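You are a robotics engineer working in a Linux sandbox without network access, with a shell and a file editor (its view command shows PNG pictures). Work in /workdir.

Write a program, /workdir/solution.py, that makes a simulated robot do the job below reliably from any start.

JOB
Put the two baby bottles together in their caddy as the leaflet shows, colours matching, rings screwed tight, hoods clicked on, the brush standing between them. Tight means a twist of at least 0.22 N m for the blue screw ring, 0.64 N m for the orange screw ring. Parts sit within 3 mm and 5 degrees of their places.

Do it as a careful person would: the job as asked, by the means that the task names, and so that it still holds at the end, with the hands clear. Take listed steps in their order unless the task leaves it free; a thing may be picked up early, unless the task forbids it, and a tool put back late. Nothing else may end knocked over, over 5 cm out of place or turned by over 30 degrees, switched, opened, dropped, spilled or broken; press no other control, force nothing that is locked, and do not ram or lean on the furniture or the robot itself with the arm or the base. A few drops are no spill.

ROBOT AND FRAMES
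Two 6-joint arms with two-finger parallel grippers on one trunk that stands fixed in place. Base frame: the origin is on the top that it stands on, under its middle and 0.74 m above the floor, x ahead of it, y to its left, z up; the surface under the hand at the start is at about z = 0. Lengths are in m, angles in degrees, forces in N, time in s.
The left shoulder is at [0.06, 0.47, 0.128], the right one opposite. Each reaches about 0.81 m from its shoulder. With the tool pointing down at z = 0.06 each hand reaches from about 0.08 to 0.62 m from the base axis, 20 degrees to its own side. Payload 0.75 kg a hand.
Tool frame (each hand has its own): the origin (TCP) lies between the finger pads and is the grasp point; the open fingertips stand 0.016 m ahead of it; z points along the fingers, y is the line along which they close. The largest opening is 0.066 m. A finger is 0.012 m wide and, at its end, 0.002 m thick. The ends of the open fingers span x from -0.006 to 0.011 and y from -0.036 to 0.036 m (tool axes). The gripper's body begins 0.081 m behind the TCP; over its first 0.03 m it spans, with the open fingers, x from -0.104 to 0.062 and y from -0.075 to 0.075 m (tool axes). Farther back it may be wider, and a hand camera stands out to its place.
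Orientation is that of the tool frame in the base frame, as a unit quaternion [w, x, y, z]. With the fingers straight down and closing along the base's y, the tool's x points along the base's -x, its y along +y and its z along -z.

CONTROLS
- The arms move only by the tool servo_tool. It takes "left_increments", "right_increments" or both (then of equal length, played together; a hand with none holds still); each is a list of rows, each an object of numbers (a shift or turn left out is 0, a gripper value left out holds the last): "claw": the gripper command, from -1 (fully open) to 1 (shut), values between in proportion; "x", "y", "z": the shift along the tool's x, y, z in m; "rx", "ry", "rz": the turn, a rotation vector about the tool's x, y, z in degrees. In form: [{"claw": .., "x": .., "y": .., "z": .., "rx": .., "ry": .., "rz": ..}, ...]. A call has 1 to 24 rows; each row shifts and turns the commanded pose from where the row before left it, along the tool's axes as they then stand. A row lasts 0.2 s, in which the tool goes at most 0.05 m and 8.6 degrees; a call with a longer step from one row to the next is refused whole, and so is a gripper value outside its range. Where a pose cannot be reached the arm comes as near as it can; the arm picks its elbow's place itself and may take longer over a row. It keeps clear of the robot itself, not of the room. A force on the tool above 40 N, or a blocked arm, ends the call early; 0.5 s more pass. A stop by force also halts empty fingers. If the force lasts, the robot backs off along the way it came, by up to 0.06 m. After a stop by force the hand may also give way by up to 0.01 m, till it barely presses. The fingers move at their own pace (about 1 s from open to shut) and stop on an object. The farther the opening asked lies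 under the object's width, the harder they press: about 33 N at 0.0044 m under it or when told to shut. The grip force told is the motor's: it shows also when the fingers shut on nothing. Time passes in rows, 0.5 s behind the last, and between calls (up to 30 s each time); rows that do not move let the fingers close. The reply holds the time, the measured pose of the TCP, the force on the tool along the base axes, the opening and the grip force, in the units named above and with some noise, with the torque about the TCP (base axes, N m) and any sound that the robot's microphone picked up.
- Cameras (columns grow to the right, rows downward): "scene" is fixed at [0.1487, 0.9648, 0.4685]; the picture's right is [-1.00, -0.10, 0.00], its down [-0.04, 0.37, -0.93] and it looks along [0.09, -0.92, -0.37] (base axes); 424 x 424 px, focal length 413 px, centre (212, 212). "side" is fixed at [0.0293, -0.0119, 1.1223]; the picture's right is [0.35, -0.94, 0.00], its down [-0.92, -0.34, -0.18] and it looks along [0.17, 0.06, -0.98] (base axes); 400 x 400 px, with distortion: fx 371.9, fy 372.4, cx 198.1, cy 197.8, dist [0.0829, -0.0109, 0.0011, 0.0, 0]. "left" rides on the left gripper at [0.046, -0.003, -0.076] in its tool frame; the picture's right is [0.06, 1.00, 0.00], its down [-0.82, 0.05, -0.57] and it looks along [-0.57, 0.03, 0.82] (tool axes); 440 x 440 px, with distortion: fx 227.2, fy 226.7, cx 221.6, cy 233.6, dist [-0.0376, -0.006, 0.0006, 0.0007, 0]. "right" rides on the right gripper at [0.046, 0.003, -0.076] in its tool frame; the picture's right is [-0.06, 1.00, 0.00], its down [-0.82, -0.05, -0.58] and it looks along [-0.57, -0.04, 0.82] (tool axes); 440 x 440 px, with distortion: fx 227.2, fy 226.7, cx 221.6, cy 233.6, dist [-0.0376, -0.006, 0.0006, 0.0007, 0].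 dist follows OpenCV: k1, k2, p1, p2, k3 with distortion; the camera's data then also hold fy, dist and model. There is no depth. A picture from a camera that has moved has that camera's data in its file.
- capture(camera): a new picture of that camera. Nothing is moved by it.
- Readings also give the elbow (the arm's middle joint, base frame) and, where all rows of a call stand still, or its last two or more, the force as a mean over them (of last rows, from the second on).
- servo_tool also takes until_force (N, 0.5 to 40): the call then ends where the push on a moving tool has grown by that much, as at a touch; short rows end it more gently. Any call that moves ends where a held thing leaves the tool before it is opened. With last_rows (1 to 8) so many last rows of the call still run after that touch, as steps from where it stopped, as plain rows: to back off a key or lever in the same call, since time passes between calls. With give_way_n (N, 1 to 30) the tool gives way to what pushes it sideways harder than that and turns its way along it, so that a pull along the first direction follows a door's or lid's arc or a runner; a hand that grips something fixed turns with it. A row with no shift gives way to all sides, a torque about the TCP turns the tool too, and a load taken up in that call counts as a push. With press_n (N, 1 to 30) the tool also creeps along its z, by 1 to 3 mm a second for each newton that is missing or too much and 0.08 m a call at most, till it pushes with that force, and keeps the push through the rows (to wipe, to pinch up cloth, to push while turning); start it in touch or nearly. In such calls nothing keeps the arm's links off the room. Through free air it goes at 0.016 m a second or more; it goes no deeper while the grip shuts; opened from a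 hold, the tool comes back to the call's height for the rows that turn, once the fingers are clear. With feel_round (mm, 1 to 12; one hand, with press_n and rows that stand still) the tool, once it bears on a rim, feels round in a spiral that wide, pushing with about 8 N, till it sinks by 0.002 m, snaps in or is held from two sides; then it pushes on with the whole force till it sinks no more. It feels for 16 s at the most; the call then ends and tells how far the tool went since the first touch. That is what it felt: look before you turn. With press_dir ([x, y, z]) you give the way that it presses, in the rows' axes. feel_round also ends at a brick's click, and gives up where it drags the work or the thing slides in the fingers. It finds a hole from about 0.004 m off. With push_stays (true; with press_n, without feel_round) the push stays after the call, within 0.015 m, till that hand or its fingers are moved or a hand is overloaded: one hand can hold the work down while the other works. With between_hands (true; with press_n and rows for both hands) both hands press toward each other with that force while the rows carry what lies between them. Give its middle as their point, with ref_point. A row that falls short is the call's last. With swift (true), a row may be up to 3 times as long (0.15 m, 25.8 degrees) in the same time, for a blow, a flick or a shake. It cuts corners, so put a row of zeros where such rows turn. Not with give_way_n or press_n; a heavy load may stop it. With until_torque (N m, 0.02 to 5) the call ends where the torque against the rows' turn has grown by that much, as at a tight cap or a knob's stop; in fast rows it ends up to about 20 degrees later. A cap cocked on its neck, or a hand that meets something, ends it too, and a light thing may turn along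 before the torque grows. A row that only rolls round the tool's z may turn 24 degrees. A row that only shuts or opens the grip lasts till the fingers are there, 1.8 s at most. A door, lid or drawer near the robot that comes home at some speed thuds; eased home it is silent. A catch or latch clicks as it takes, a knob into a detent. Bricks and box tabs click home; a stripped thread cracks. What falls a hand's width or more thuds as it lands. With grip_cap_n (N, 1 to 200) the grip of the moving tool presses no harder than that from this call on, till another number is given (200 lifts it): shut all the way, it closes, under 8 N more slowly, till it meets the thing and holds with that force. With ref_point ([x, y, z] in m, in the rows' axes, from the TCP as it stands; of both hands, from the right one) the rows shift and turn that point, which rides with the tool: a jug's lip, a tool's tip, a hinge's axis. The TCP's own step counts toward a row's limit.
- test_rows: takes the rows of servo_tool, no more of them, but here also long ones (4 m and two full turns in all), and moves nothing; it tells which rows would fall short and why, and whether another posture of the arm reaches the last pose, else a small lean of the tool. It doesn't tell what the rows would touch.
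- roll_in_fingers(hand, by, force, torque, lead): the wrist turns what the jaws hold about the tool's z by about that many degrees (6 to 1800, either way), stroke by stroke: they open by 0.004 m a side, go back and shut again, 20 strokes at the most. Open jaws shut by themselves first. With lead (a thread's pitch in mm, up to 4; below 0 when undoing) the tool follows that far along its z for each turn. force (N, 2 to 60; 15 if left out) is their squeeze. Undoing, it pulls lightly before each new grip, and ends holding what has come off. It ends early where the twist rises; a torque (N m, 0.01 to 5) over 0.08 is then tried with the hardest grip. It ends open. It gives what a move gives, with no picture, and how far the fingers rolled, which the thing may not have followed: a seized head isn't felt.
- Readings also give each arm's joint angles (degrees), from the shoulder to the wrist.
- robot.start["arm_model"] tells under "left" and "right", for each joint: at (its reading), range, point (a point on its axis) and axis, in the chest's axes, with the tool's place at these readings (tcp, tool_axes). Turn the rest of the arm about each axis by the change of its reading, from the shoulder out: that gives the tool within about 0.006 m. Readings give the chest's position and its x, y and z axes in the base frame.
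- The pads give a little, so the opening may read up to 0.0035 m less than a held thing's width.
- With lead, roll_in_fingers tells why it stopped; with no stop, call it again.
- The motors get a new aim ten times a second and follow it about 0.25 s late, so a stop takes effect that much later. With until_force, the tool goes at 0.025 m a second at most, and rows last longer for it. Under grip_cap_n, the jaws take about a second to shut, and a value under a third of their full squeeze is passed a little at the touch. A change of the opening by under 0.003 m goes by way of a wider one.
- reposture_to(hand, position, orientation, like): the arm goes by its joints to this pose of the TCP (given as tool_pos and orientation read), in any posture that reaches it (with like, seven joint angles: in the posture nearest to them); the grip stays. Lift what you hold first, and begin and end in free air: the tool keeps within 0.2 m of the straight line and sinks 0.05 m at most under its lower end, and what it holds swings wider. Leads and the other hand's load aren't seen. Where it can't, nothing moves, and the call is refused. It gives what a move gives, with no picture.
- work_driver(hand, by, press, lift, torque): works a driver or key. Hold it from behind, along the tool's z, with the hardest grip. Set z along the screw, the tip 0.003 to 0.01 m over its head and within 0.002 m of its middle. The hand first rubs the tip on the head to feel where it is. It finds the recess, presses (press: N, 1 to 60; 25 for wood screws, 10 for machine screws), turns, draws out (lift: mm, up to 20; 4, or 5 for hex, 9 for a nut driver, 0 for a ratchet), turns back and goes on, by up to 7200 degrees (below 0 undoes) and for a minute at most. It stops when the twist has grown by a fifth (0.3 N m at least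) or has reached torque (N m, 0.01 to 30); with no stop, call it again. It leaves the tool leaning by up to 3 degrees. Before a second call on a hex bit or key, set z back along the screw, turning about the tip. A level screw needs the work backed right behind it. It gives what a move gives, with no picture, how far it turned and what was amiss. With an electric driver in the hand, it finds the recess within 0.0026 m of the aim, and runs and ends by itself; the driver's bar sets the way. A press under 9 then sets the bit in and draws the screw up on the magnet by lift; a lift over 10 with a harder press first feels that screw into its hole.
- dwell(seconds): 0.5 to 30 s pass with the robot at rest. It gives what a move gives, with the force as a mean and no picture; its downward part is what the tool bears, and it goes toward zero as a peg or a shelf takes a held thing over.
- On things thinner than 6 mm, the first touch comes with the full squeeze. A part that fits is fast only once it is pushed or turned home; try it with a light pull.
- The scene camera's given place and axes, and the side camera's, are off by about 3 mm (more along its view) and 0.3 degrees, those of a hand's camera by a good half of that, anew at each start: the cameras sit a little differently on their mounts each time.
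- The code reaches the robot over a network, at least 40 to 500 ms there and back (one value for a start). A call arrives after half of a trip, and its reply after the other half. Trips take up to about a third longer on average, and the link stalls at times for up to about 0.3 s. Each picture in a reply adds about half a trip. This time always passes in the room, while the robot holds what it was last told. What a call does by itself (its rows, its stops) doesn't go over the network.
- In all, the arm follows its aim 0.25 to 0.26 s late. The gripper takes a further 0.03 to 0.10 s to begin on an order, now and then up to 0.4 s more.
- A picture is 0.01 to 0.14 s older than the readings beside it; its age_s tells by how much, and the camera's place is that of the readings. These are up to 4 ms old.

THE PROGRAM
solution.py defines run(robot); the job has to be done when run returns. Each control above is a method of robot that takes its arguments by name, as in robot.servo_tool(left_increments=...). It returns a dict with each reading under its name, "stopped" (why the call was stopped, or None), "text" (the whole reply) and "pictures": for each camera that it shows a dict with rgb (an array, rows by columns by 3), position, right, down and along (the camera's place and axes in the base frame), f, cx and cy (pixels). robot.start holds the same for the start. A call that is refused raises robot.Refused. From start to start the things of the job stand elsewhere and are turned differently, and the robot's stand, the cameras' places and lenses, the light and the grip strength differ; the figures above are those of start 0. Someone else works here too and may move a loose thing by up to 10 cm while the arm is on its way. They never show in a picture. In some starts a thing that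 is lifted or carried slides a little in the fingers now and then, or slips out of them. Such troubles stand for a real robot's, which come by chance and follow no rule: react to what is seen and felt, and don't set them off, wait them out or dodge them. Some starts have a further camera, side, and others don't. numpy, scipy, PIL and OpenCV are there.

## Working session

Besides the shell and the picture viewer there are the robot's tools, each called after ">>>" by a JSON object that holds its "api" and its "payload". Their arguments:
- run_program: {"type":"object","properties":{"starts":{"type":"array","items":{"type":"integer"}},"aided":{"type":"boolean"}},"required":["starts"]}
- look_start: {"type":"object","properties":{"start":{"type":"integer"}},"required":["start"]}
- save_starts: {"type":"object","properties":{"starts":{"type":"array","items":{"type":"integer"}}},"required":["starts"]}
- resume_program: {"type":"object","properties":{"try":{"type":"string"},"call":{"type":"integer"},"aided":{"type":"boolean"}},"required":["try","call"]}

Start 0 reads:
time: 0.0
left_tool_pos: [0.3054, 0.2868, 0.3405]
left_orientation: [-0.007, 0.001, 1.0, 0.006]
left_ft_force: [0.0, -0.4, -0.5]
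left_ft_torque: [-0.01, -0.01, -0.05]
left_finger_gap: 0.0659
left_gripper_force: 0.1
left_joint angles: [36.8, -5.6, 0.0, 74.5, 0.0, 112.2, 36.6]
left_elbow: [0.0809, 0.4537, 0.4326]
right_tool_pos: [0.2875, -0.0034, 0.2153]
right_orientation: [-0.006, -0.004, 1.0, -0.01]
right_ft_force: [0.2, 0.6, -0.3]
right_ft_torque: [0.02, -0.01, 0.0]
right_finger_gap: 0.0659
right_gripper_force: 0.1
right_joint angles: [64.0, 40.6, 0.0, 30.4, 0.1, 110.5, 63.5]
right_elbow: [0.1633, -0.2532, 0.3167]
chest position: [0.0, -0.0, 0.1279]
chest axes: [[1.0, 0.0, 0.0], [0.0, 1.0, 0.0], [0.0, 0.0, 1.0]]
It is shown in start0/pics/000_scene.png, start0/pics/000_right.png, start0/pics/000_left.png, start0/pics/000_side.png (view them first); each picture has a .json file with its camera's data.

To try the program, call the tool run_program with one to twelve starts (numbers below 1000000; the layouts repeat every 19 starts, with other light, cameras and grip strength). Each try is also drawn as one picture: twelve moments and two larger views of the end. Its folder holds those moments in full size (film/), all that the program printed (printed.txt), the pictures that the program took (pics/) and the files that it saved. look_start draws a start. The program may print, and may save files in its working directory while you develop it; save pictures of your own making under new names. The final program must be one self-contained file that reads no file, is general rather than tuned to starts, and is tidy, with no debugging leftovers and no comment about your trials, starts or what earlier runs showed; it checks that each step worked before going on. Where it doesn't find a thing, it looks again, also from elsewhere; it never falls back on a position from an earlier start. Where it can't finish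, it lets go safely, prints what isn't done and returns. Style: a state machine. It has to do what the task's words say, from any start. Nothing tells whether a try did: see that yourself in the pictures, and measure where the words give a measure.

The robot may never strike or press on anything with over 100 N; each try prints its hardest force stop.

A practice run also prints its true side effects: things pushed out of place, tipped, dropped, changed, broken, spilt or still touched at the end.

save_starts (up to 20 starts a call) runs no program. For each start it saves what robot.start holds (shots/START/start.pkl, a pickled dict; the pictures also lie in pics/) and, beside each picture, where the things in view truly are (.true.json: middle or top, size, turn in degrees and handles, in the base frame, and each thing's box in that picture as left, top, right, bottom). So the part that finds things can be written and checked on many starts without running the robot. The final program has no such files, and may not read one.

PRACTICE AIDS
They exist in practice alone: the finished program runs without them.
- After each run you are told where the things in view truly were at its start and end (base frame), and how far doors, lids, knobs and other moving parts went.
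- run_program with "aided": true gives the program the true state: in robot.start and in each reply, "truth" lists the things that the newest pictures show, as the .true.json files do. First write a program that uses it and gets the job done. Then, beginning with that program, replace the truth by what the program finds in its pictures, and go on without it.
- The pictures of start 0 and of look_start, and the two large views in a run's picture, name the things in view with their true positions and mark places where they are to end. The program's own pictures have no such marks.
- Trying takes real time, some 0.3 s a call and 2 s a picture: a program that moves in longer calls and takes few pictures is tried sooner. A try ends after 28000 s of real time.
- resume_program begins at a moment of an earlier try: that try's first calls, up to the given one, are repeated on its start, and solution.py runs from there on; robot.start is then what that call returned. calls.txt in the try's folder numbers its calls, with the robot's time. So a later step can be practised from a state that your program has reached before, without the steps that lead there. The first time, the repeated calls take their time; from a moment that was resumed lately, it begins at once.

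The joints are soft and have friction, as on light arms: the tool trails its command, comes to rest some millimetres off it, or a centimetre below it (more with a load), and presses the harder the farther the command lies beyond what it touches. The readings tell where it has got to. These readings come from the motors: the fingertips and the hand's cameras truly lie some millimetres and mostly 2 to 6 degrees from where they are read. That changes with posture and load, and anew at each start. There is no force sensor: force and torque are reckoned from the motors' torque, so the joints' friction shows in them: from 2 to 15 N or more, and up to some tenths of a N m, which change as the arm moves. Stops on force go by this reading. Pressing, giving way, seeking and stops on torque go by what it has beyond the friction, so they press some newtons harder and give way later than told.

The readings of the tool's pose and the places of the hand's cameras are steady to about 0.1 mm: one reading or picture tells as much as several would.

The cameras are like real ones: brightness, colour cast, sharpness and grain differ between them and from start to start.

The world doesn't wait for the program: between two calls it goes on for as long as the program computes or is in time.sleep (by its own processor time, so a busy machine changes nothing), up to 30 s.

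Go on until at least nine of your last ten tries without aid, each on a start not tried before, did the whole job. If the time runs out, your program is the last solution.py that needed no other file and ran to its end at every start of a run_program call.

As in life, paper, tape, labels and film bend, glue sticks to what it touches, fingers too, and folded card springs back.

```bash
cd /workdir; ls -laR . | head -60; nproc; free -g; python3 --version; python3 -c "import numpy, scipy, cv2; print(numpy.__version__, scipy.__version__, cv2.__version__)"; pip list 2>/dev/null
```

```text
.:
total 16
drwxr-xr-x  4 agent agent 4096 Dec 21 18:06 .
drwxr-xr-x 22 root  root  4096 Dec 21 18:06 ..
drwxr-xr-x  2 agent agent 4096 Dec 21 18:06 pics
drwxr-xr-x  3 agent agent 4096 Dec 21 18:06 start0

./pics:
total 8
drwxr-xr-x 2 agent agent 4096 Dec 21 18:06 .
drwxr-xr-x 4 agent agent 4096 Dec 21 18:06 ..

./start0:
total 12
drwxr-xr-x 3 agent agent 4096 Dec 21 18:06 .
drwxr-xr-x 4 agent agent 4096 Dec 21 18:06 ..
drwxr-xr-x 2 agent agent 4096 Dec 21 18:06 pics

./start0/pics:
total 1024
drwxr-xr-x 2 agent agent   4096 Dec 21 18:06 .
drwxr-xr-x 3 agent agent   4096 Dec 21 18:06 ..
-rw-r--r-- 1 agent agent    276 Jan  1  1970 000_left.json
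-rw-r--r-- 1 agent agent 247774 Jan  1  1970 000_left.png
-rw-r--r-- 1 agent agent    278 Jan  1  1970 000_right.json
-rw-r--r-- 1 agent agent 248844 Jan  1  1970 000_right.png
-rw-r--r-- 1 agent agent    197 Jan  1  1970 000_scene.json
-rw-r--r-- 1 agent agent 269875 Jan  1  1970 000_scene.png
-rw-r--r-- 1 agent agent    274 Jan  1  1970 000_side.json
-rw-r--r-- 1 agent agent 250834 Jan  1  1970 000_side.png
2
               total        used        free      shared  buff/cache   available
Mem:               3           0           3           0           0           3
Swap:              0           0           0
Python 3.13.15
2.3.5 1.16.1 4.12.0
```

View /workdir/start0/pics/000_scene.png

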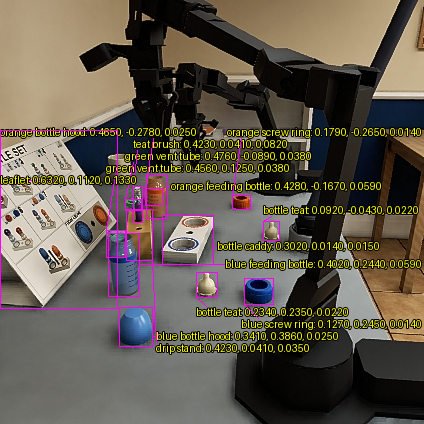

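View /workdir/start0/pics/000_right.png

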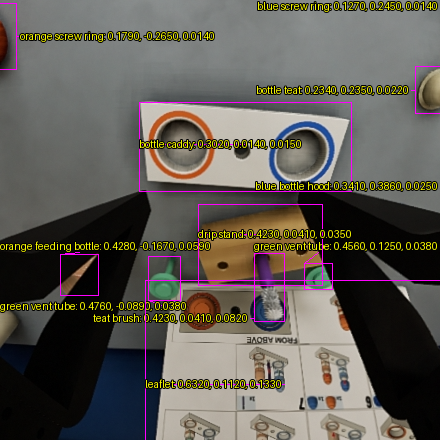

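View /workdir/start0/pics/000_left.png

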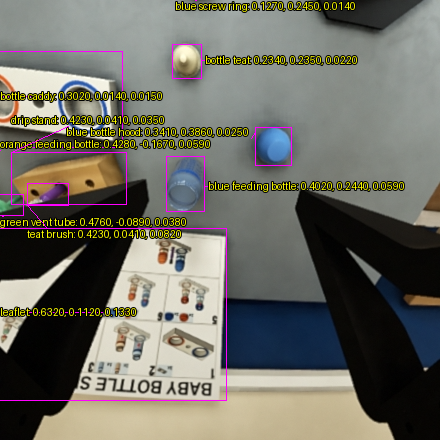

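View /workdir/start0/pics/000_side.png

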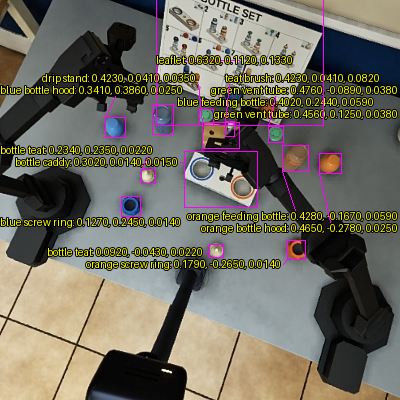

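>>> {"api": "save_starts", "payload": {"starts": [0,1,2,3,4,5,6,7,8,9,10,11,12,13,14,15,16,17,18]}}

```text
shots/0: start.pkl, pics/000_scene.true.json, pics/000_right.true.json, pics/000_left.true.json, pics/000_side.true.json
shots/1: start.pkl, pics/000_scene.true.json, pics/000_right.true.json, pics/000_left.true.json, pics/000_side.true.json
shots/2: start.pkl, pics/000_scene.true.json, pics/000_right.true.json, pics/000_left.true.json, pics/000_side.true.json
shots/3: start.pkl, pics/000_scene.true.json, pics/000_right.true.json, pics/000_left.true.json, pics/000_side.true.json
shots/4: start.pkl, pics/000_scene.true.json, pics/000_right.true.json, pics/000_left.true.json, pics/000_side.true.json
shots/5: start.pkl, pics/000_scene.true.json, pics/000_right.true.json, pics/000_left.true.json, pics/000_side.true.json
shots/6: start.pkl, pics/000_scene.true.json, pics/000_right.true.json, pics/000_left.true.json, pics/000_side.true.json
shots/7: start.pkl, pics/000_scene.true.json, pics/000_right.true.json, pics/000_left.true.json, pics/000_side.true.json
shots/8: start.pkl, pics/000_scene.true.json, pics/000_right.true.json, pics/000_left.true.json, pics/000_side.true.json
shots/9: start.pkl, pics/000_scene.true.json, pics/000_right.true.json, pics/000_left.true.json, pics/000_side.true.json
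shots/10: start.pkl, pics/000_scene.true.json, pics/000_right.true.json, pics/000_left.true.json, pics/000_side.true.json
shots/11: start.pkl, pics/000_scene.true.json, pics/000_right.true.json, pics/000_left.true.json, pics/000_side.true.json
shots/12: start.pkl, pics/000_scene.true.json, pics/000_right.true.json, pics/000_left.true.json, pics/000_side.true.json
shots/13: start.pkl, pics/000_scene.true.json, pics/000_right.true.json, pics/000_left.true.json, pics/000_side.true.json
shots/14: start.pkl, pics/000_scene.true.json, pics/000_right.true.json, pics/000_left.true.json, pics/000_side.true.json
shots/15: start.pkl, pics/000_scene.true.json, pics/000_right.true.json, pics/000_left.true.json, pics/000_side.true.json
shots/16: start.pkl, pics/000_scene.true.json, pics/000_right.true.json, pics/000_left.true.json, pics/000_side.true.json
shots/17: start.pkl, pics/000_scene.true.json, pics/000_right.true.json, pics/000_left.true.json, pics/000_side.true.json
shots/18: start.pkl, pics/000_scene.true.json, pics/000_right.true.json, pics/000_left.true.json, pics/000_side.true.json
```

```bash
cd /workdir; cat start0/pics/*.json; ls -R shots | head -40
```

```text
{"position": [0.2603, 0.2825, 0.4174], "right": [-0.0579, 0.9983, 0.0132], "down": [0.8247, 0.0404, 0.5642], "along": [0.5627, 0.0436, -0.8255], "f": 227.2, "cx": 221.6, "cy": 233.6, "fy": 226.7, "dist": [-0.0376, -0.006, 0.0006, 0.0007, 0], "model": "radial", "age_s": 0.041}{"position": [0.2424, 0.0001, 0.2916], "right": [0.0506, 0.9985, -0.0214], "down": [0.8235, -0.0296, 0.5666], "along": [0.5651, -0.0463, -0.8237], "f": 227.2, "cx": 221.6, "cy": 233.6, "fy": 226.7, "dist": [-0.0376, -0.006, 0.0006, 0.0007, 0], "model": "radial", "age_s": 0.043}{"position": [0.1487, 0.9648, 0.4685], "right": [-0.9953, -0.097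, 0.0], "down": [-0.0359, 0.368, -0.9291], "along": [0.0902, -0.9248, -0.3697], "f": 412.9, "cx": 212.0, "cy": 212.0, "age_s": 0.041}{"position": [0.0293, -0.0119, 1.1223], "right": [0.3501, -0.9367, 0.0], "down": [-0.9213, -0.3444, -0.1805], "along": [0.1691, 0.0632, -0.9836], "f": 371.9, "cx": 198.1, "cy": 197.8, "fy": 372.4, "dist": [0.0829, -0.0109, 0.0011, 0.0, 0], "model": "radial", "age_s": 0.073}shots:
0
1
10
11
12
13
14
15
16
17
18
2
3
4
5
6
7
8
9

shots/0:
pics
start.pkl

shots/0/pics:
000_left.json
000_left.png
000_left.true.json
000_right.json
000_right.png
000_right.true.json
000_scene.json
000_scene.png
000_scene.true.json
000_side.json
000_side.png
000_side.true.json

shots/1:
```

```bash
cd /workdir; cat shots/0/pics/000_side.true.json; echo; python3 -c "
import pickle,numpy as np
d=pickle.load(open('shots/0/start.pkl','rb'))
def show(k,v,ind=0):
    if isinstance(v,dict):
        print(' '*ind+str(k)+':')
        for a,b in v.items(): show(a,b,ind+2)
    elif isinstance(v,np.ndarray): print(' '*ind+str(k),v.shape if v.size>20 else v)
    else: print(' '*ind+str(k),repr(v)[:1500])
show('d',d)
"; ls shots/*/pics/*side.png | wc -l
```

```text
{"time_s": 0.0, "things": [{"name": "bottle caddy", "centre": [0.302, 0.014, 0.015], "size": [0.22, 0.084, 0.03], "yaw": -94.0, "tilt": 0, "foot_top_z": [0.0, 0.03], "box": [184, 151, 257, 207]}, {"name": "blue feeding bottle", "centre": [0.402, 0.244, 0.059], "size": [0.055, 0.055, 0.118], "yaw": -108.0, "tilt": 0, "foot_top_z": [0.0, 0.118], "box": [152, 104, 173, 134]}, {"name": "green vent tube", "centre": [0.456, 0.125, 0.038], "size": [0.042, 0.042, 0.075], "yaw": 84.0, "tilt": 0, "foot_top_z": [0.0, 0.075], "box": [199, 109, 213, 125]}, {"name": "bottle teat", "centre": [0.234, 0.235, 0.022], "size": [0.042, 0.042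, 0.044], "yaw": -96.0, "tilt": 0, "foot_top_z": [0.0, 0.044], "box": [141, 169, 155, 183]}, {"name": "orange feeding bottle", "centre": [0.428, -0.167, 0.059], "size": [0.055, 0.055, 0.118], "yaw": 155.0, "tilt": 0, "foot_top_z": [0.0, 0.118], "box": [282, 145, 308, 171]}, {"name": "green vent tube", "centre": [0.476, -0.089, 0.038], "size": [0.042, 0.042, 0.075], "yaw": -93.0, "tilt": 0, "foot_top_z": [0.0, 0.075], "box": [268, 126, 283, 142]}, {"name": "bottle teat", "centre": [0.092, -0.043, 0.022], "size": [0.042, 0.042, 0.044], "yaw": -161.0, "tilt": 0, "foot_top_z": [0.0, 0.044], "box": [209, 244, 223, 257]}, {"name": "teat brush", "centre": [0.423, 0.041, 0.082], "size": [0.016, 0.016, 0.152], "yaw": -76.0, "tilt": 0, "foot_top_z": [0.006, 0.158], "box": [225, 121, 234, 136]}, {"name": "blue screw ring", "centre": [0.127, 0.245, 0.014], "size": [0.056, 0.055, 0.028], "yaw": 82.0, "tilt": 0, "foot_top_z": [0.0, 0.028], "box": [121, 196, 140, 216]}, {"name": "blue bottle hood", "centre": [0.341, 0.386, 0.025], "size": [0.058, 0.056, 0.05], "yaw": -40.0, "tilt": 0, "foot_top_z": [0.0, 0.05], "box": [105, 117, 125, 137]}, {"name": "orange screw ring", "centre": [0.179, -0.265, 0.014], "size": [0.056, 0.055, 0.028], "yaw": -74.0, "tilt": 0, "foot_top_z": [0.0, 0.028], "box": [287, 240, 305, 259]}, {"name": "orange bottle hood", "centre": [0.465, -0.278, 0.025], "size": [0.058, 0.056, 0.05], "yaw": 5.0, "tilt": 0, "foot_top_z": [0.0, 0.05], "box": [319, 153, 341, 173]}, {"name": "drip stand", "centre": [0.423, 0.041, 0.035], "size": [0.15, 0.056, 0.07], "yaw": -76.0, "tilt": 0, "foot_top_z": [0.0, 0.07], "box": [202, 122, 239, 148]}, {"name": "leaflet", "centre": [0.632, 0.112, 0.133], "size": [0.42, 0.193, 0.265], "yaw": -92.0, "tilt": 0, "foot_top_z": [0.0, 0.265], "box":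 [156, -6, 323, 125]}]}
d:
  stopped None
  text 'time: 0.0\nleft_tool_pos: [0.3054, 0.2868, 0.3405]\nleft_orientation: [-0.007, 0.001, 1.0, 0.006]\nleft_ft_force: [0.0, -0.4, -0.5]\nleft_ft_torque: [-0.01, -0.01, -0.05]\nleft_finger_gap: 0.0659\nleft_gripper_force: 0.1\nleft_joint angles: [36.8, -5.6, 0.0, 74.5, 0.0, 112.2, 36.6]\nleft_elbow: [0.0809, 0.4537, 0.4326]\nright_tool_pos: [0.2875, -0.0034, 0.2153]\nright_orientation: [-0.006, -0.004, 1.0, -0.01]\nright_ft_force: [0.2, 0.6, -0.3]\nright_ft_torque: [0.02, -0.01, 0.0]\nright_finger_gap: 0.0659\nright_gripper_force: 0.1\nright_joint angles: [64.0, 40.6, 0.0, 30.4, 0.1, 110.5, 63.5]\nright_elbow: [0.1633, -0.2532, 0.3167]\nchest position: [0.0, -0.0, 0.1279]\nchest axes: [[1.0, 0.0, 0.0], [0.0, 1.0, 0.0], [0.0, 0.0, 1.0]]'
  time 0.0
  left_tool_pos [0.3054, 0.2868, 0.3405]
  left_orientation [-0.007, 0.001, 1.0, 0.006]
  left_ft_force [0.0, -0.4, -0.5]
  left_ft_torque [-0.01, -0.01, -0.05]
  left_finger_gap 0.0659
  left_gripper_force 0.1
  left_joint angles [36.8, -5.6, 0.0, 74.5, 0.0, 112.2, 36.6]
  left_elbow [0.0809, 0.4537, 0.4326]
  right_tool_pos [0.2875, -0.0034, 0.2153]
  right_orientation [-0.006, -0.004, 1.0, -0.01]
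  right_ft_force [0.2, 0.6, -0.3]
  right_ft_torque [0.02, -0.01, 0.0]
  right_finger_gap 0.0659
  right_gripper_force 0.1
  right_joint angles [64.0, 40.6, 0.0, 30.4, 0.1, 110.5, 63.5]
  right_elbow [0.1633, -0.2532, 0.3167]
  chest position [0.0, -0.0, 0.1279]
  chest axes [[1.0, 0.0, 0.0], [0.0, 1.0, 0.0], [0.0, 0.0, 1.0]]
  pictures:
    scene:
      position [0.1487 0.9648 0.4685]
      right [-0.9953 -0.097   0.    ]
      down [-0.0359  0.368  -0.9291]
      along [ 0.0902 -0.9248 -0.3697]
      f 412.9
      cx 212.0
      cy 212.0
      age_s 0.041
      rgb (424, 424, 3)
    right:
      position [2.424e-01 1.000e-04 2.916e-01]
      right [ 0.0506  0.9985 -0.0214]
      down [ 0.8235 -0.0296  0.5666]
      along [ 0.5651 -0.0463 -0.8237]
      f 227.2
      cx 221.6
      cy 233.6
      fy 226.7
      dist [-0.0376 -0.006   0.0006  0.0007  0.    ]
      model 'radial'
      age_s 0.043
      rgb (440, 440, 3)
    left:
      position [0.2603 0.2825 0.4174]
      right [-0.0579  0.9983  0.0132]
      down [0.8247 0.0404 0.5642]
      along [ 0.5627  0.0436 -0.8255]
      f 227.2
      cx 221.6
      cy 233.6
      fy 226.7
      dist [-0.0376 -0.006   0.0006  0.0007  0.    ]
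      model 'radial'
      age_s 0.041
      rgb (440, 440, 3)
    side:
      position [ 0.0293 -0.0119  1.1223]
      right [ 0.3501 -0.9367  0.    ]
      down [-0.9213 -0.3444 -0.1805]
      along [ 0.1691  0.0632 -0.9836]
      f 371.9
      cx 198.1
      cy 197.8
      fy 372.4
      dist [ 0.0829 -0.0109  0.0011  0.      0.    ]
      model 'radial'
      age_s 0.073
      rgb (400, 400, 3)
  arm_model:
    left:
      at [36.76, -5.59, 0.0, 74.5, -0.01, 112.2, 36.58]
      range [[-175.0, 175.0], [-104.0, 70.0], [0.0, 0.0], [2.0, 178.0], [-175.0, 175.0], [-105.0, 126.0], [-175.0, 175.0]]
      point [[0.06, 0.47, -0.048], [0.06, 0.47, 0.0], [0.06, 0.47, 0.0], [0.0841, 0.452, 0.3044], [0.2336, 0.3403, 0.3764], [0.3084, 0.2845, 0.4123], [0.3067, 0.2858, 0.3076]]
      axis [[0.0, 0.0, -1.0], [0.5984, 0.8012, 0.0], [0.0, 0.0, 0.0], [0.5984, 0.8012, 0.0], [-0.7476, 0.5583, -0.3597], [0.5983, 0.8012, 0.0002], [0.0155, -0.0119, 0.9998]]
      slides [False, False, False, False, False, False, False]
      tcp [0.3053, 0.2869, 0.2126]
      tool_axes [[-0.9999, 0.0021, 0.0147], [0.0023, 0.9999, 0.0118], [-0.0147, 0.0119, -0.9998]]
    right:
      at [63.98, 40.59, 0.0, 30.35, 0.11, 110.49, 63.47]
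      range [[-175.0, 175.0], [-104.0, 70.0], [0.0, 0.0], [2.0, 178.0], [-175.0, 175.0], [-105.0, 126.0], [-175.0, 175.0]]
      point [[0.06, -0.47, -0.048], [0.06, -0.47, 0.0], [0.06, -0.47, 0.0], [0.1654, -0.254, 0.1891], [0.2484, -0.0841, 0.2544], [0.2898, 0.0009, 0.2871], [0.2885, -0.0014, 0.1824]]
      axis [[0.0, 0.0, 1.0], [-0.8987, 0.4386, 0.0], [0.0, 0.0, 0.0], [-0.8987, 0.4386, 0.0], [0.4146, 0.8494, 0.3266], [-0.8989, 0.4381, 0.0018], [-0.0125, -0.0217, -0.9997]]
      slides [False, False, False, False, False, False, False]
      tcp [0.2874, -0.0035, 0.0874]
      tool_axes [[-0.9999, -0.0086, 0.0119], [-0.0089, 0.9997, -0.0216], [-0.0117, -0.0217, -0.9997]]
19
```

```bash
cd /workdir; mkdir -p v; python3 -c "
import cv2,numpy as np
ims=[cv2.resize(cv2.imread(f'shots/0/pics/000_{c}.png'),(880,880),interpolation=cv2.INTER_CUBIC) for c in ['scene','side','left','right']]
cv2.imwrite('v/a.png',np.vstack([np.hstack(ims[:2]),np.hstack(ims[2:])]))
"
```

```text
(no output)
```

View /workdir/v/a.png

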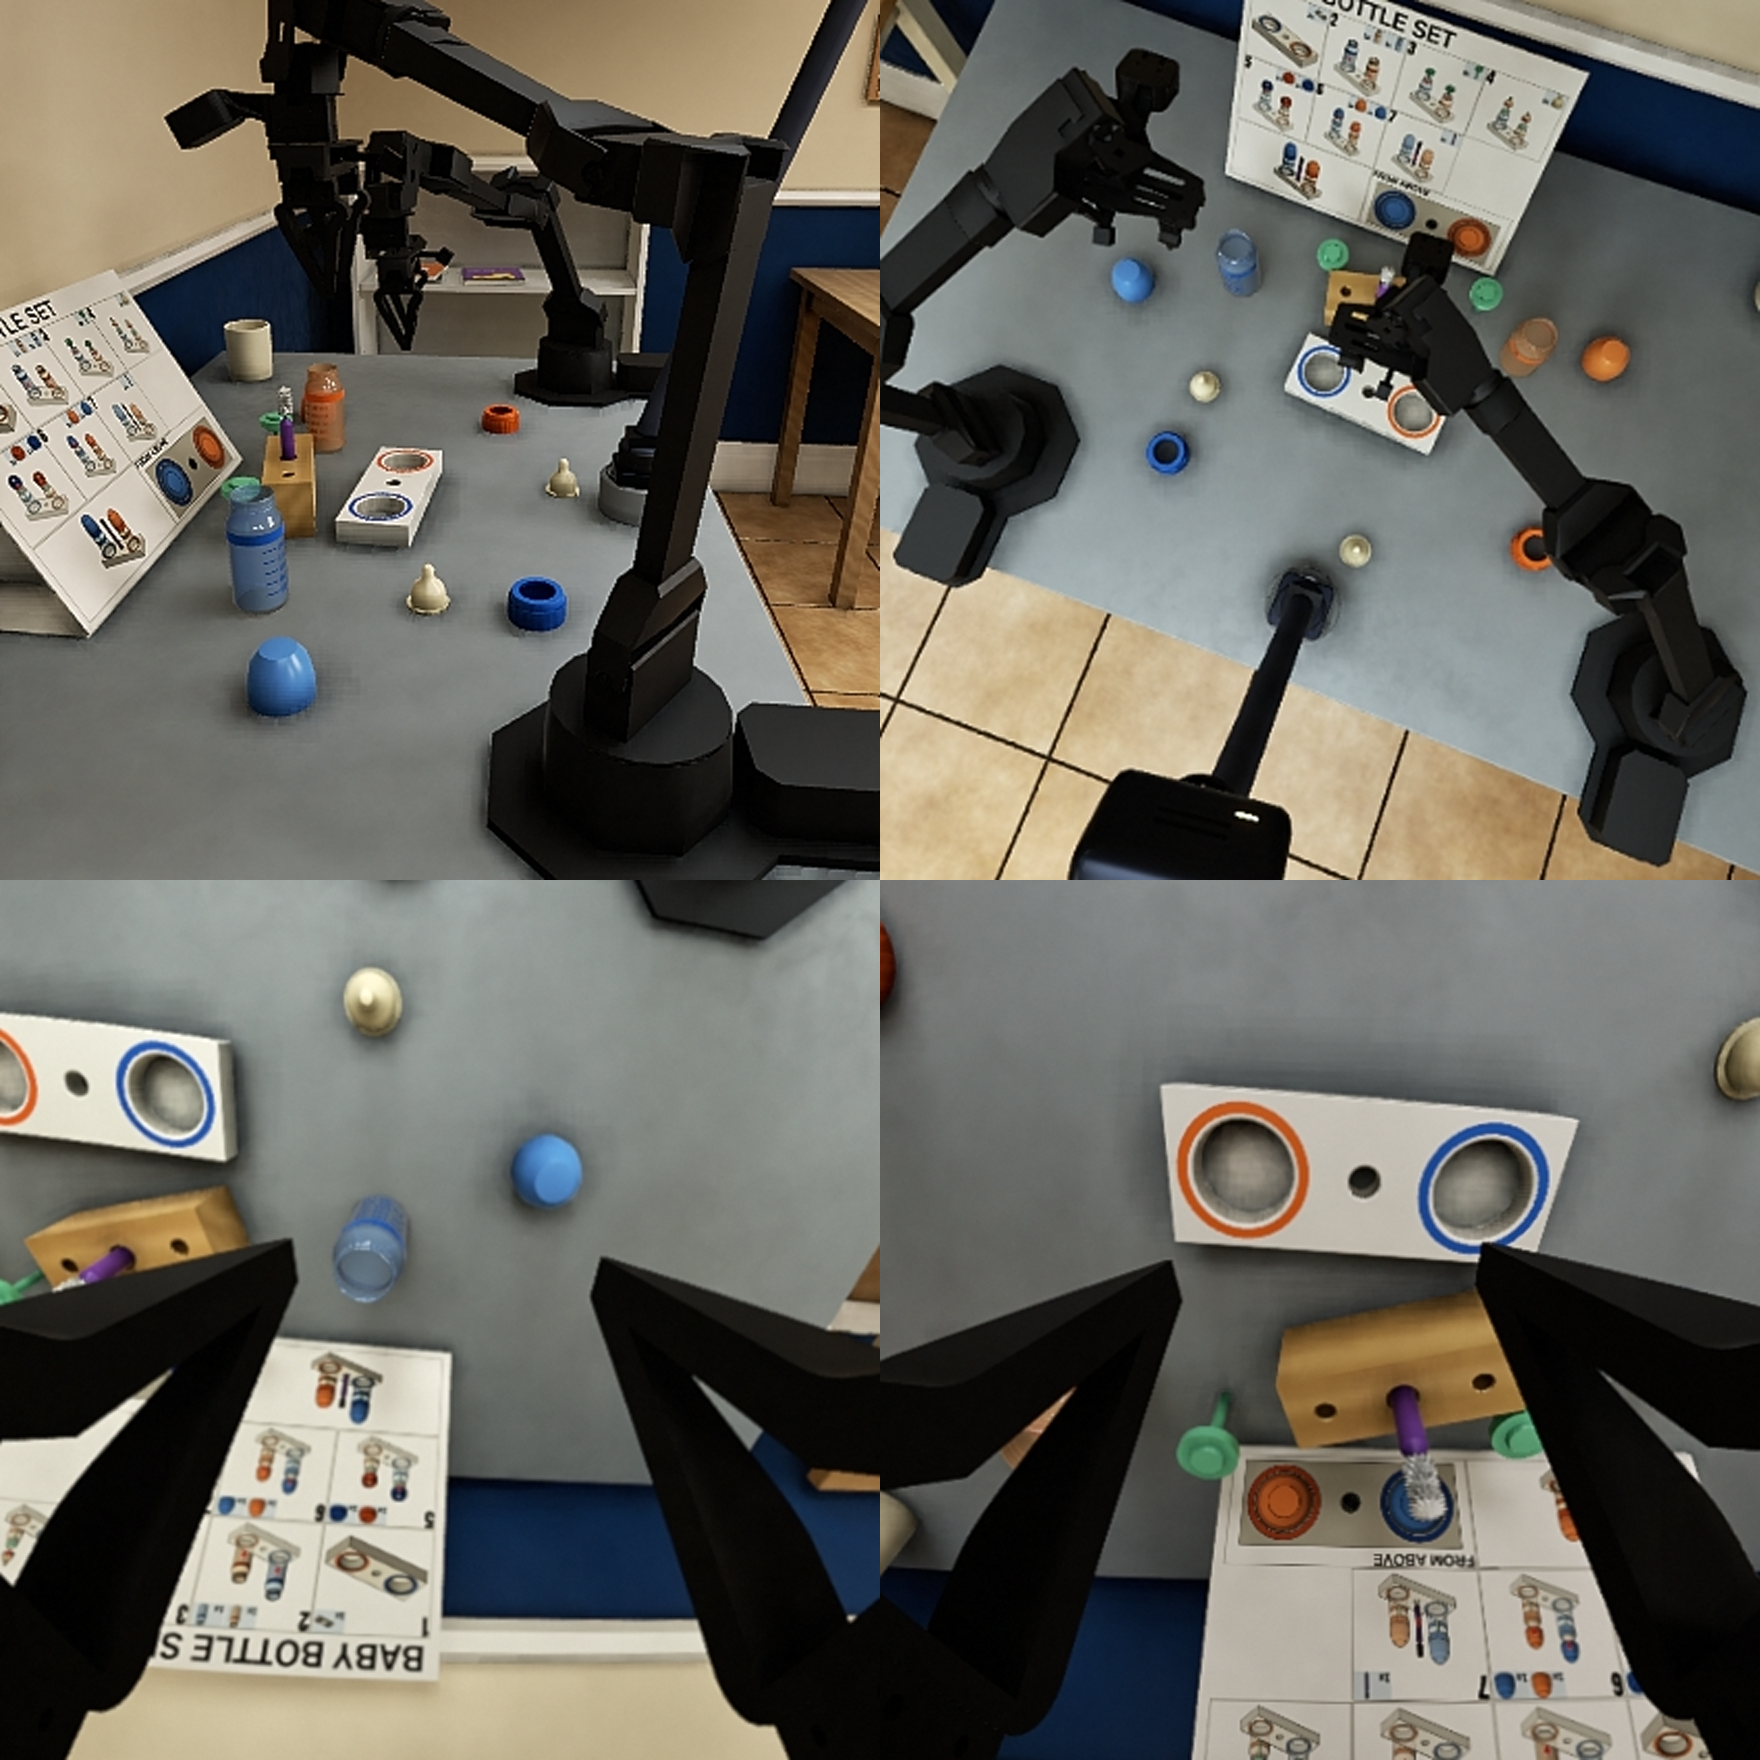

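```bash
cd /workdir; ls shots/*/pics/*side.png; python3 -c "
import cv2,numpy as np,os
for c in ['side','scene']:
  ims=[]
  for s in range(20):
    p=f'shots/{s}/pics/000_{c}.png'
    im=cv2.resize(cv2.imread(p),(400,400)) if os.path.exists(p) else np.zeros((400,400,3),np.uint8)
    cv2.putText(im,str(s),(5,25),0,0.9,(0,255,255),2)
    ims.append(im)
  cv2.imwrite(f'v/all_{c}.png',np.vstack([np.hstack(ims[i*5:i*5+5]) for i in range(4)]))
"
python3 - <<'E'
import json,glob
for s in range(19):
    th={}
    for f in glob.glob(f'/workdir/shots/{s}/pics/*.true.json'):
        for t in json.load(open(f))['things']:
            th[(t['name'],tuple(t['centre']))]=t
    print('--',s)
    print('; '.join(f"{k[0].replace('feeding ','').replace('bottle ','').replace('screw ','').replace('green vent ','')} {k[1][0]:.3f},{k[1][1]:.3f},{k[1][2]:.3f}"+(f" y{t['yaw']:.0f}" if k[0] in('bottle caddy','drip stand','leaflet') else '')+(f" TILT{t['tilt']}" if t['tilt'] else '') for k,t in sorted(th.items())))
E
```

```text
shots/0/pics/000_side.png
shots/1/pics/000_side.png
shots/10/pics/000_side.png
shots/11/pics/000_side.png
shots/12/pics/000_side.png
shots/13/pics/000_side.png
shots/14/pics/000_side.png
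shots/15/pics/000_side.png
shots/16/pics/000_side.png
shots/17/pics/000_side.png
shots/18/pics/000_side.png
shots/2/pics/000_side.png
shots/3/pics/000_side.png
shots/4/pics/000_side.png
shots/5/pics/000_side.png
shots/6/pics/000_side.png
shots/7/pics/000_side.png
shots/8/pics/000_side.png
shots/9/pics/000_side.png
-- 0
blue hood 0.341,0.386,0.025; blue bottle 0.402,0.244,0.059; blue ring 0.127,0.245,0.014; caddy 0.302,0.014,0.015 y-94; teat 0.092,-0.043,0.022; teat 0.234,0.235,0.022; drip stand 0.423,0.041,0.035 y-76; tube 0.456,0.125,0.038; tube 0.476,-0.089,0.038; leaflet 0.632,0.112,0.133 y-92; orange hood 0.465,-0.278,0.025; orange bottle 0.428,-0.167,0.059; orange ring 0.179,-0.265,0.014; teat brush 0.423,0.041,0.082
-- 1
blue hood 0.350,0.219,0.025; blue bottle 0.377,0.107,0.059; blue ring 0.248,0.157,0.014; caddy 0.259,-0.048,0.015 y-89; teat 0.027,0.202,0.022; teat 0.156,-0.161,0.022; drip stand 0.390,-0.087,0.035 y-110; tube 0.395,0.000,0.049 TILT7; tube 0.471,0.056,0.038; leaflet 0.623,-0.010,0.133 y-93; orange hood 0.409,-0.340,0.025; orange bottle 0.402,-0.255,0.059; orange ring 0.254,-0.340,0.014; teat brush 0.390,-0.087,0.082
-- 2
blue hood 0.402,0.161,0.025; blue bottle 0.376,0.016,0.059; blue ring 0.158,0.038,0.014; caddy 0.280,-0.109,0.015 y-90; teat 0.166,-0.098,0.022; teat 0.242,0.217,0.022; drip stand 0.381,-0.114,0.035 y-94; tube 0.461,0.082,0.038; tube 0.462,-0.018,0.038; leaflet 0.619,-0.119,0.133 y-94; orange hood 0.366,-0.431,0.025; orange bottle 0.404,-0.317,0.059; orange ring 0.266,-0.305,0.014; teat brush 0.381,-0.114,0.082
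-- 3
blue hood 0.373,0.303,0.025; blue bottle 0.439,0.164,0.059; blue ring 0.268,0.217,0.014; caddy 0.286,-0.030,0.015 y-93; teat 0.059,-0.156,0.022; teat 0.165,0.270,0.022; drip stand 0.435,-0.053,0.035 y-95; tube 0.180,-0.098,0.038; tube 0.459,0.262,0.038; leaflet 0.607,-0.031,0.133 y-90; orange hood 0.412,-0.293,0.025; orange bottle 0.263,-0.201,0.059; orange ring 0.192,-0.297,0.014; teat brush 0.435,-0.053,0.082
-- 4
blue hood 0.414,0.251,0.025; blue bottle 0.299,0.198,0.059; blue ring 0.268,0.338,0.014; caddy 0.285,0.024,0.015 y-93; teat 0.037,0.219,0.022; teat 0.355,-0.256,0.022; drip stand 0.440,0.107,0.035 y-93; tube 0.197,0.199,0.038; tube 0.463,-0.106,0.038; leaflet 0.614,0.054,0.133 y-86; orange hood 0.308,-0.134,0.025; orange bottle 0.386,-0.073,0.059; orange ring 0.200,-0.188,0.014; teat brush 0.440,0.107,0.082
-- 5
blue hood 0.385,0.202,0.025; blue bottle 0.338,0.093,0.059; blue ring 0.152,0.206,0.014; caddy 0.217,-0.097,0.015 y-93; teat 0.032,-0.229,0.022; teat 0.247,0.197,0.022; drip stand 0.382,-0.162,0.035 y-77; tube 0.255,0.065,0.038; tube 0.328,0.005,0.038; leaflet 0.544,-0.026,0.133 y-90; orange hood 0.299,-0.333,0.025; orange bottle 0.400,-0.301,0.059; orange ring 0.181,-0.335,0.014; teat brush 0.382,-0.162,0.082
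-- 6
blue hood 0.376,0.243,0.025; blue bottle 0.357,0.148,0.059; blue ring 0.112,0.293,0.014; caddy 0.181,-0.005,0.015 y-94; teat 0.089,0.027,0.022; teat 0.343,-0.208,0.022; drip stand 0.293,0.001,0.035 y-76; tube 0.291,-0.082,0.050 TILT2; tube 0.401,0.007,0.038 TILT180; leaflet 0.523,-0.026,0.133 y-92; orange hood 0.310,-0.303,0.025; orange bottle 0.239,-0.182,0.059; orange ring 0.172,-0.311,0.014; teat brush 0.293,0.001,0.082
-- 7
blue hood 0.274,0.365,0.025; blue bottle 0.305,0.217,0.059; blue ring 0.151,0.322,0.014; caddy 0.230,0.031,0.015 y-90; teat 0.355,-0.197,0.022; teat 0.381,0.307,0.022; drip stand 0.364,0.048,0.035 y-104; tube 0.109,0.222,0.038; tube 0.301,0.115,0.014 TILT74; leaflet 0.564,0.102,0.133 y-88; orange hood 0.277,-0.247,0.025; orange bottle 0.320,-0.088,0.059; orange ring 0.121,-0.140,0.014; teat brush 0.364,0.048,0.082
-- 8
blue hood 0.238,0.243,0.025; blue bottle 0.379,0.062,0.059; blue ring 0.282,0.153,0.014; caddy 0.271,-0.022,0.015 y-89; teat 0.125,0.213,0.022; teat 0.420,-0.343,0.022; drip stand 0.424,-0.100,0.035 y-106; tube 0.410,-0.030,0.050 TILT1; tube 0.459,0.181,0.038; leaflet 0.617,-0.001,0.133 y-92; orange hood 0.297,-0.327,0.025; orange bottle 0.443,-0.237,0.059; orange ring 0.222,-0.225,0.014; teat brush 0.424,-0.100,0.082
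-- 9
blue hood 0.302,0.315,0.025; blue bottle 0.406,0.189,0.059; blue ring 0.125,0.191,0.014; caddy 0.240,-0.010,0.015 y-80; teat 0.017,-0.139,0.022; teat 0.219,0.158,0.022; drip stand 0.355,0.000,0.035 y-90; tube 0.119,-0.273,0.038; tube 0.413,0.072,0.038; leaflet 0.581,0.052,0.133 y-90; orange hood 0.300,-0.311,0.025; orange bottle 0.358,-0.195,0.059; orange ring 0.203,-0.304,0.014; teat brush 0.355,0.000,0.082
-- 10
blue hood 0.242,0.249,0.025; blue bottle 0.412,0.124,0.059; blue ring 0.078,0.132,0.014; caddy 0.229,-0.048,0.015 y-96; teat 0.113,-0.123,0.022; teat 0.286,0.145,0.022; drip stand 0.389,-0.037,0.035 y-92; tube 0.390,-0.309,0.038; tube 0.409,-0.139,0.038; leaflet 0.577,-0.039,0.133 y-88; orange hood 0.243,-0.363,0.025; orange bottle 0.276,-0.221,0.059; orange ring 0.144,-0.336,0.014; teat brush 0.389,-0.037,0.082
-- 11
blue hood 0.406,0.274,0.025; blue bottle 0.433,0.150,0.059; blue ring 0.344,0.159,0.014; caddy 0.251,-0.027,0.015 y-96; teat 0.103,-0.263,0.022; teat 0.287,0.248,0.022; drip stand 0.366,-0.019,0.035 y-93; tube 0.391,-0.159,0.038; tube 0.462,-0.097,0.038; leaflet 0.626,-0.077,0.133 y-89; orange hood 0.439,-0.351,0.025; orange bottle 0.379,-0.249,0.059; orange ring 0.251,-0.277,0.014; teat brush 0.366,-0.019,0.082
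-- 12
blue hood 0.283,0.321,0.025; blue bottle 0.427,0.146,0.059; blue ring 0.257,0.221,0.014; caddy 0.290,0.030,0.015 y-101; teat 0.113,0.144,0.022; teat 0.322,-0.286,0.022; drip stand 0.427,-0.018,0.035 y-74; tube 0.309,-0.204,0.038; tube 0.441,0.051,0.014 TILT75; leaflet 0.611,0.002,0.133 y-89; orange hood 0.246,-0.299,0.025; orange bottle 0.408,-0.180,0.059; orange ring 0.156,-0.214,0.014; teat brush 0.427,-0.018,0.082
-- 13
blue hood 0.243,0.382,0.025; blue bottle 0.335,0.236,0.059; blue ring 0.058,0.231,0.014; caddy 0.185,0.028,0.015 y-91; teat 0.138,0.199,0.022; teat 0.184,-0.355,0.022; drip stand 0.317,0.089,0.035 y-95; tube 0.073,-0.091,0.038; tube 0.347,0.346,0.038; leaflet 0.499,-0.041,0.133 y-100; orange hood 0.291,-0.250,0.025; orange bottle 0.297,-0.119,0.059; orange ring 0.128,-0.204,0.014; teat brush 0.317,0.089,0.082
-- 14
blue hood 0.262,0.246,0.025; blue bottle 0.372,0.142,0.059; blue ring 0.171,0.223,0.014; caddy 0.223,-0.056,0.015 y-86; teat 0.112,-0.046,0.022; teat 0.170,0.135,0.022; drip stand 0.359,-0.007,0.035 y-69; tube 0.257,0.150,0.038; tube 0.358,-0.092,0.050 TILT2; leaflet 0.584,-0.036,0.133 y-91; orange hood 0.339,-0.378,0.025; orange bottle 0.426,-0.239,0.059; orange ring 0.325,-0.257,0.014; teat brush 0.359,-0.007,0.082
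-- 15
blue hood 0.451,0.162,0.025; blue bottle 0.354,0.122,0.059; blue ring 0.271,0.261,0.014; caddy 0.277,-0.043,0.015 y-89; teat 0.082,-0.064,0.022; teat 0.110,0.146,0.022; drip stand 0.405,-0.027,0.035 y-62; tube 0.224,-0.232,0.038; tube 0.435,0.029,0.038; leaflet 0.632,-0.106,0.133 y-89; orange hood 0.260,-0.357,0.025; orange bottle 0.333,-0.253,0.059; orange ring 0.127,-0.282,0.014; teat brush 0.405,-0.027,0.082
-- 16
blue hood 0.242,0.261,0.025; blue bottle 0.353,0.123,0.059; blue ring 0.186,0.160,0.014; caddy 0.285,-0.050,0.015 y-90; teat 0.128,-0.145,0.022; teat 0.177,-0.311,0.022; drip stand 0.427,-0.028,0.035 y-67; tube 0.203,-0.040,0.038; tube 0.417,-0.093,0.050 TILT3; leaflet 0.612,0.062,0.133 y-89; orange hood 0.306,-0.386,0.025; orange bottle 0.380,-0.204,0.059; orange ring 0.268,-0.274,0.014; teat brush 0.427,-0.028,0.082
-- 17
blue hood 0.339,0.288,0.025; blue bottle 0.353,0.142,0.059; blue ring 0.203,0.279,0.014; caddy 0.248,-0.013,0.015 y-95; teat 0.080,0.146,0.022; teat 0.468,-0.071,0.022; drip stand 0.373,-0.021,0.035 y-91; tube 0.452,0.215,0.038; tube 0.468,0.019,0.038; leaflet 0.618,-0.006,0.133 y-89; orange hood 0.394,-0.297,0.025; orange bottle 0.360,-0.196,0.059; orange ring 0.145,-0.168,0.014; teat brush 0.373,-0.021,0.082
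-- 18
blue hood 0.270,0.255,0.025; blue bottle 0.315,0.130,0.059; blue ring 0.135,0.221,0.014; caddy 0.170,-0.064,0.015 y-99; teat 0.008,-0.316,0.022; teat 0.199,0.126,0.022; drip stand 0.292,-0.097,0.035 y-100; tube 0.067,-0.147,0.038; tube 0.072,0.131,0.038; leaflet 0.529,-0.080,0.133 y-89; orange hood 0.290,-0.369,0.025; orange bottle 0.319,-0.233,0.059; orange ring 0.139,-0.242,0.014; teat brush 0.292,-0.097,0.082
```

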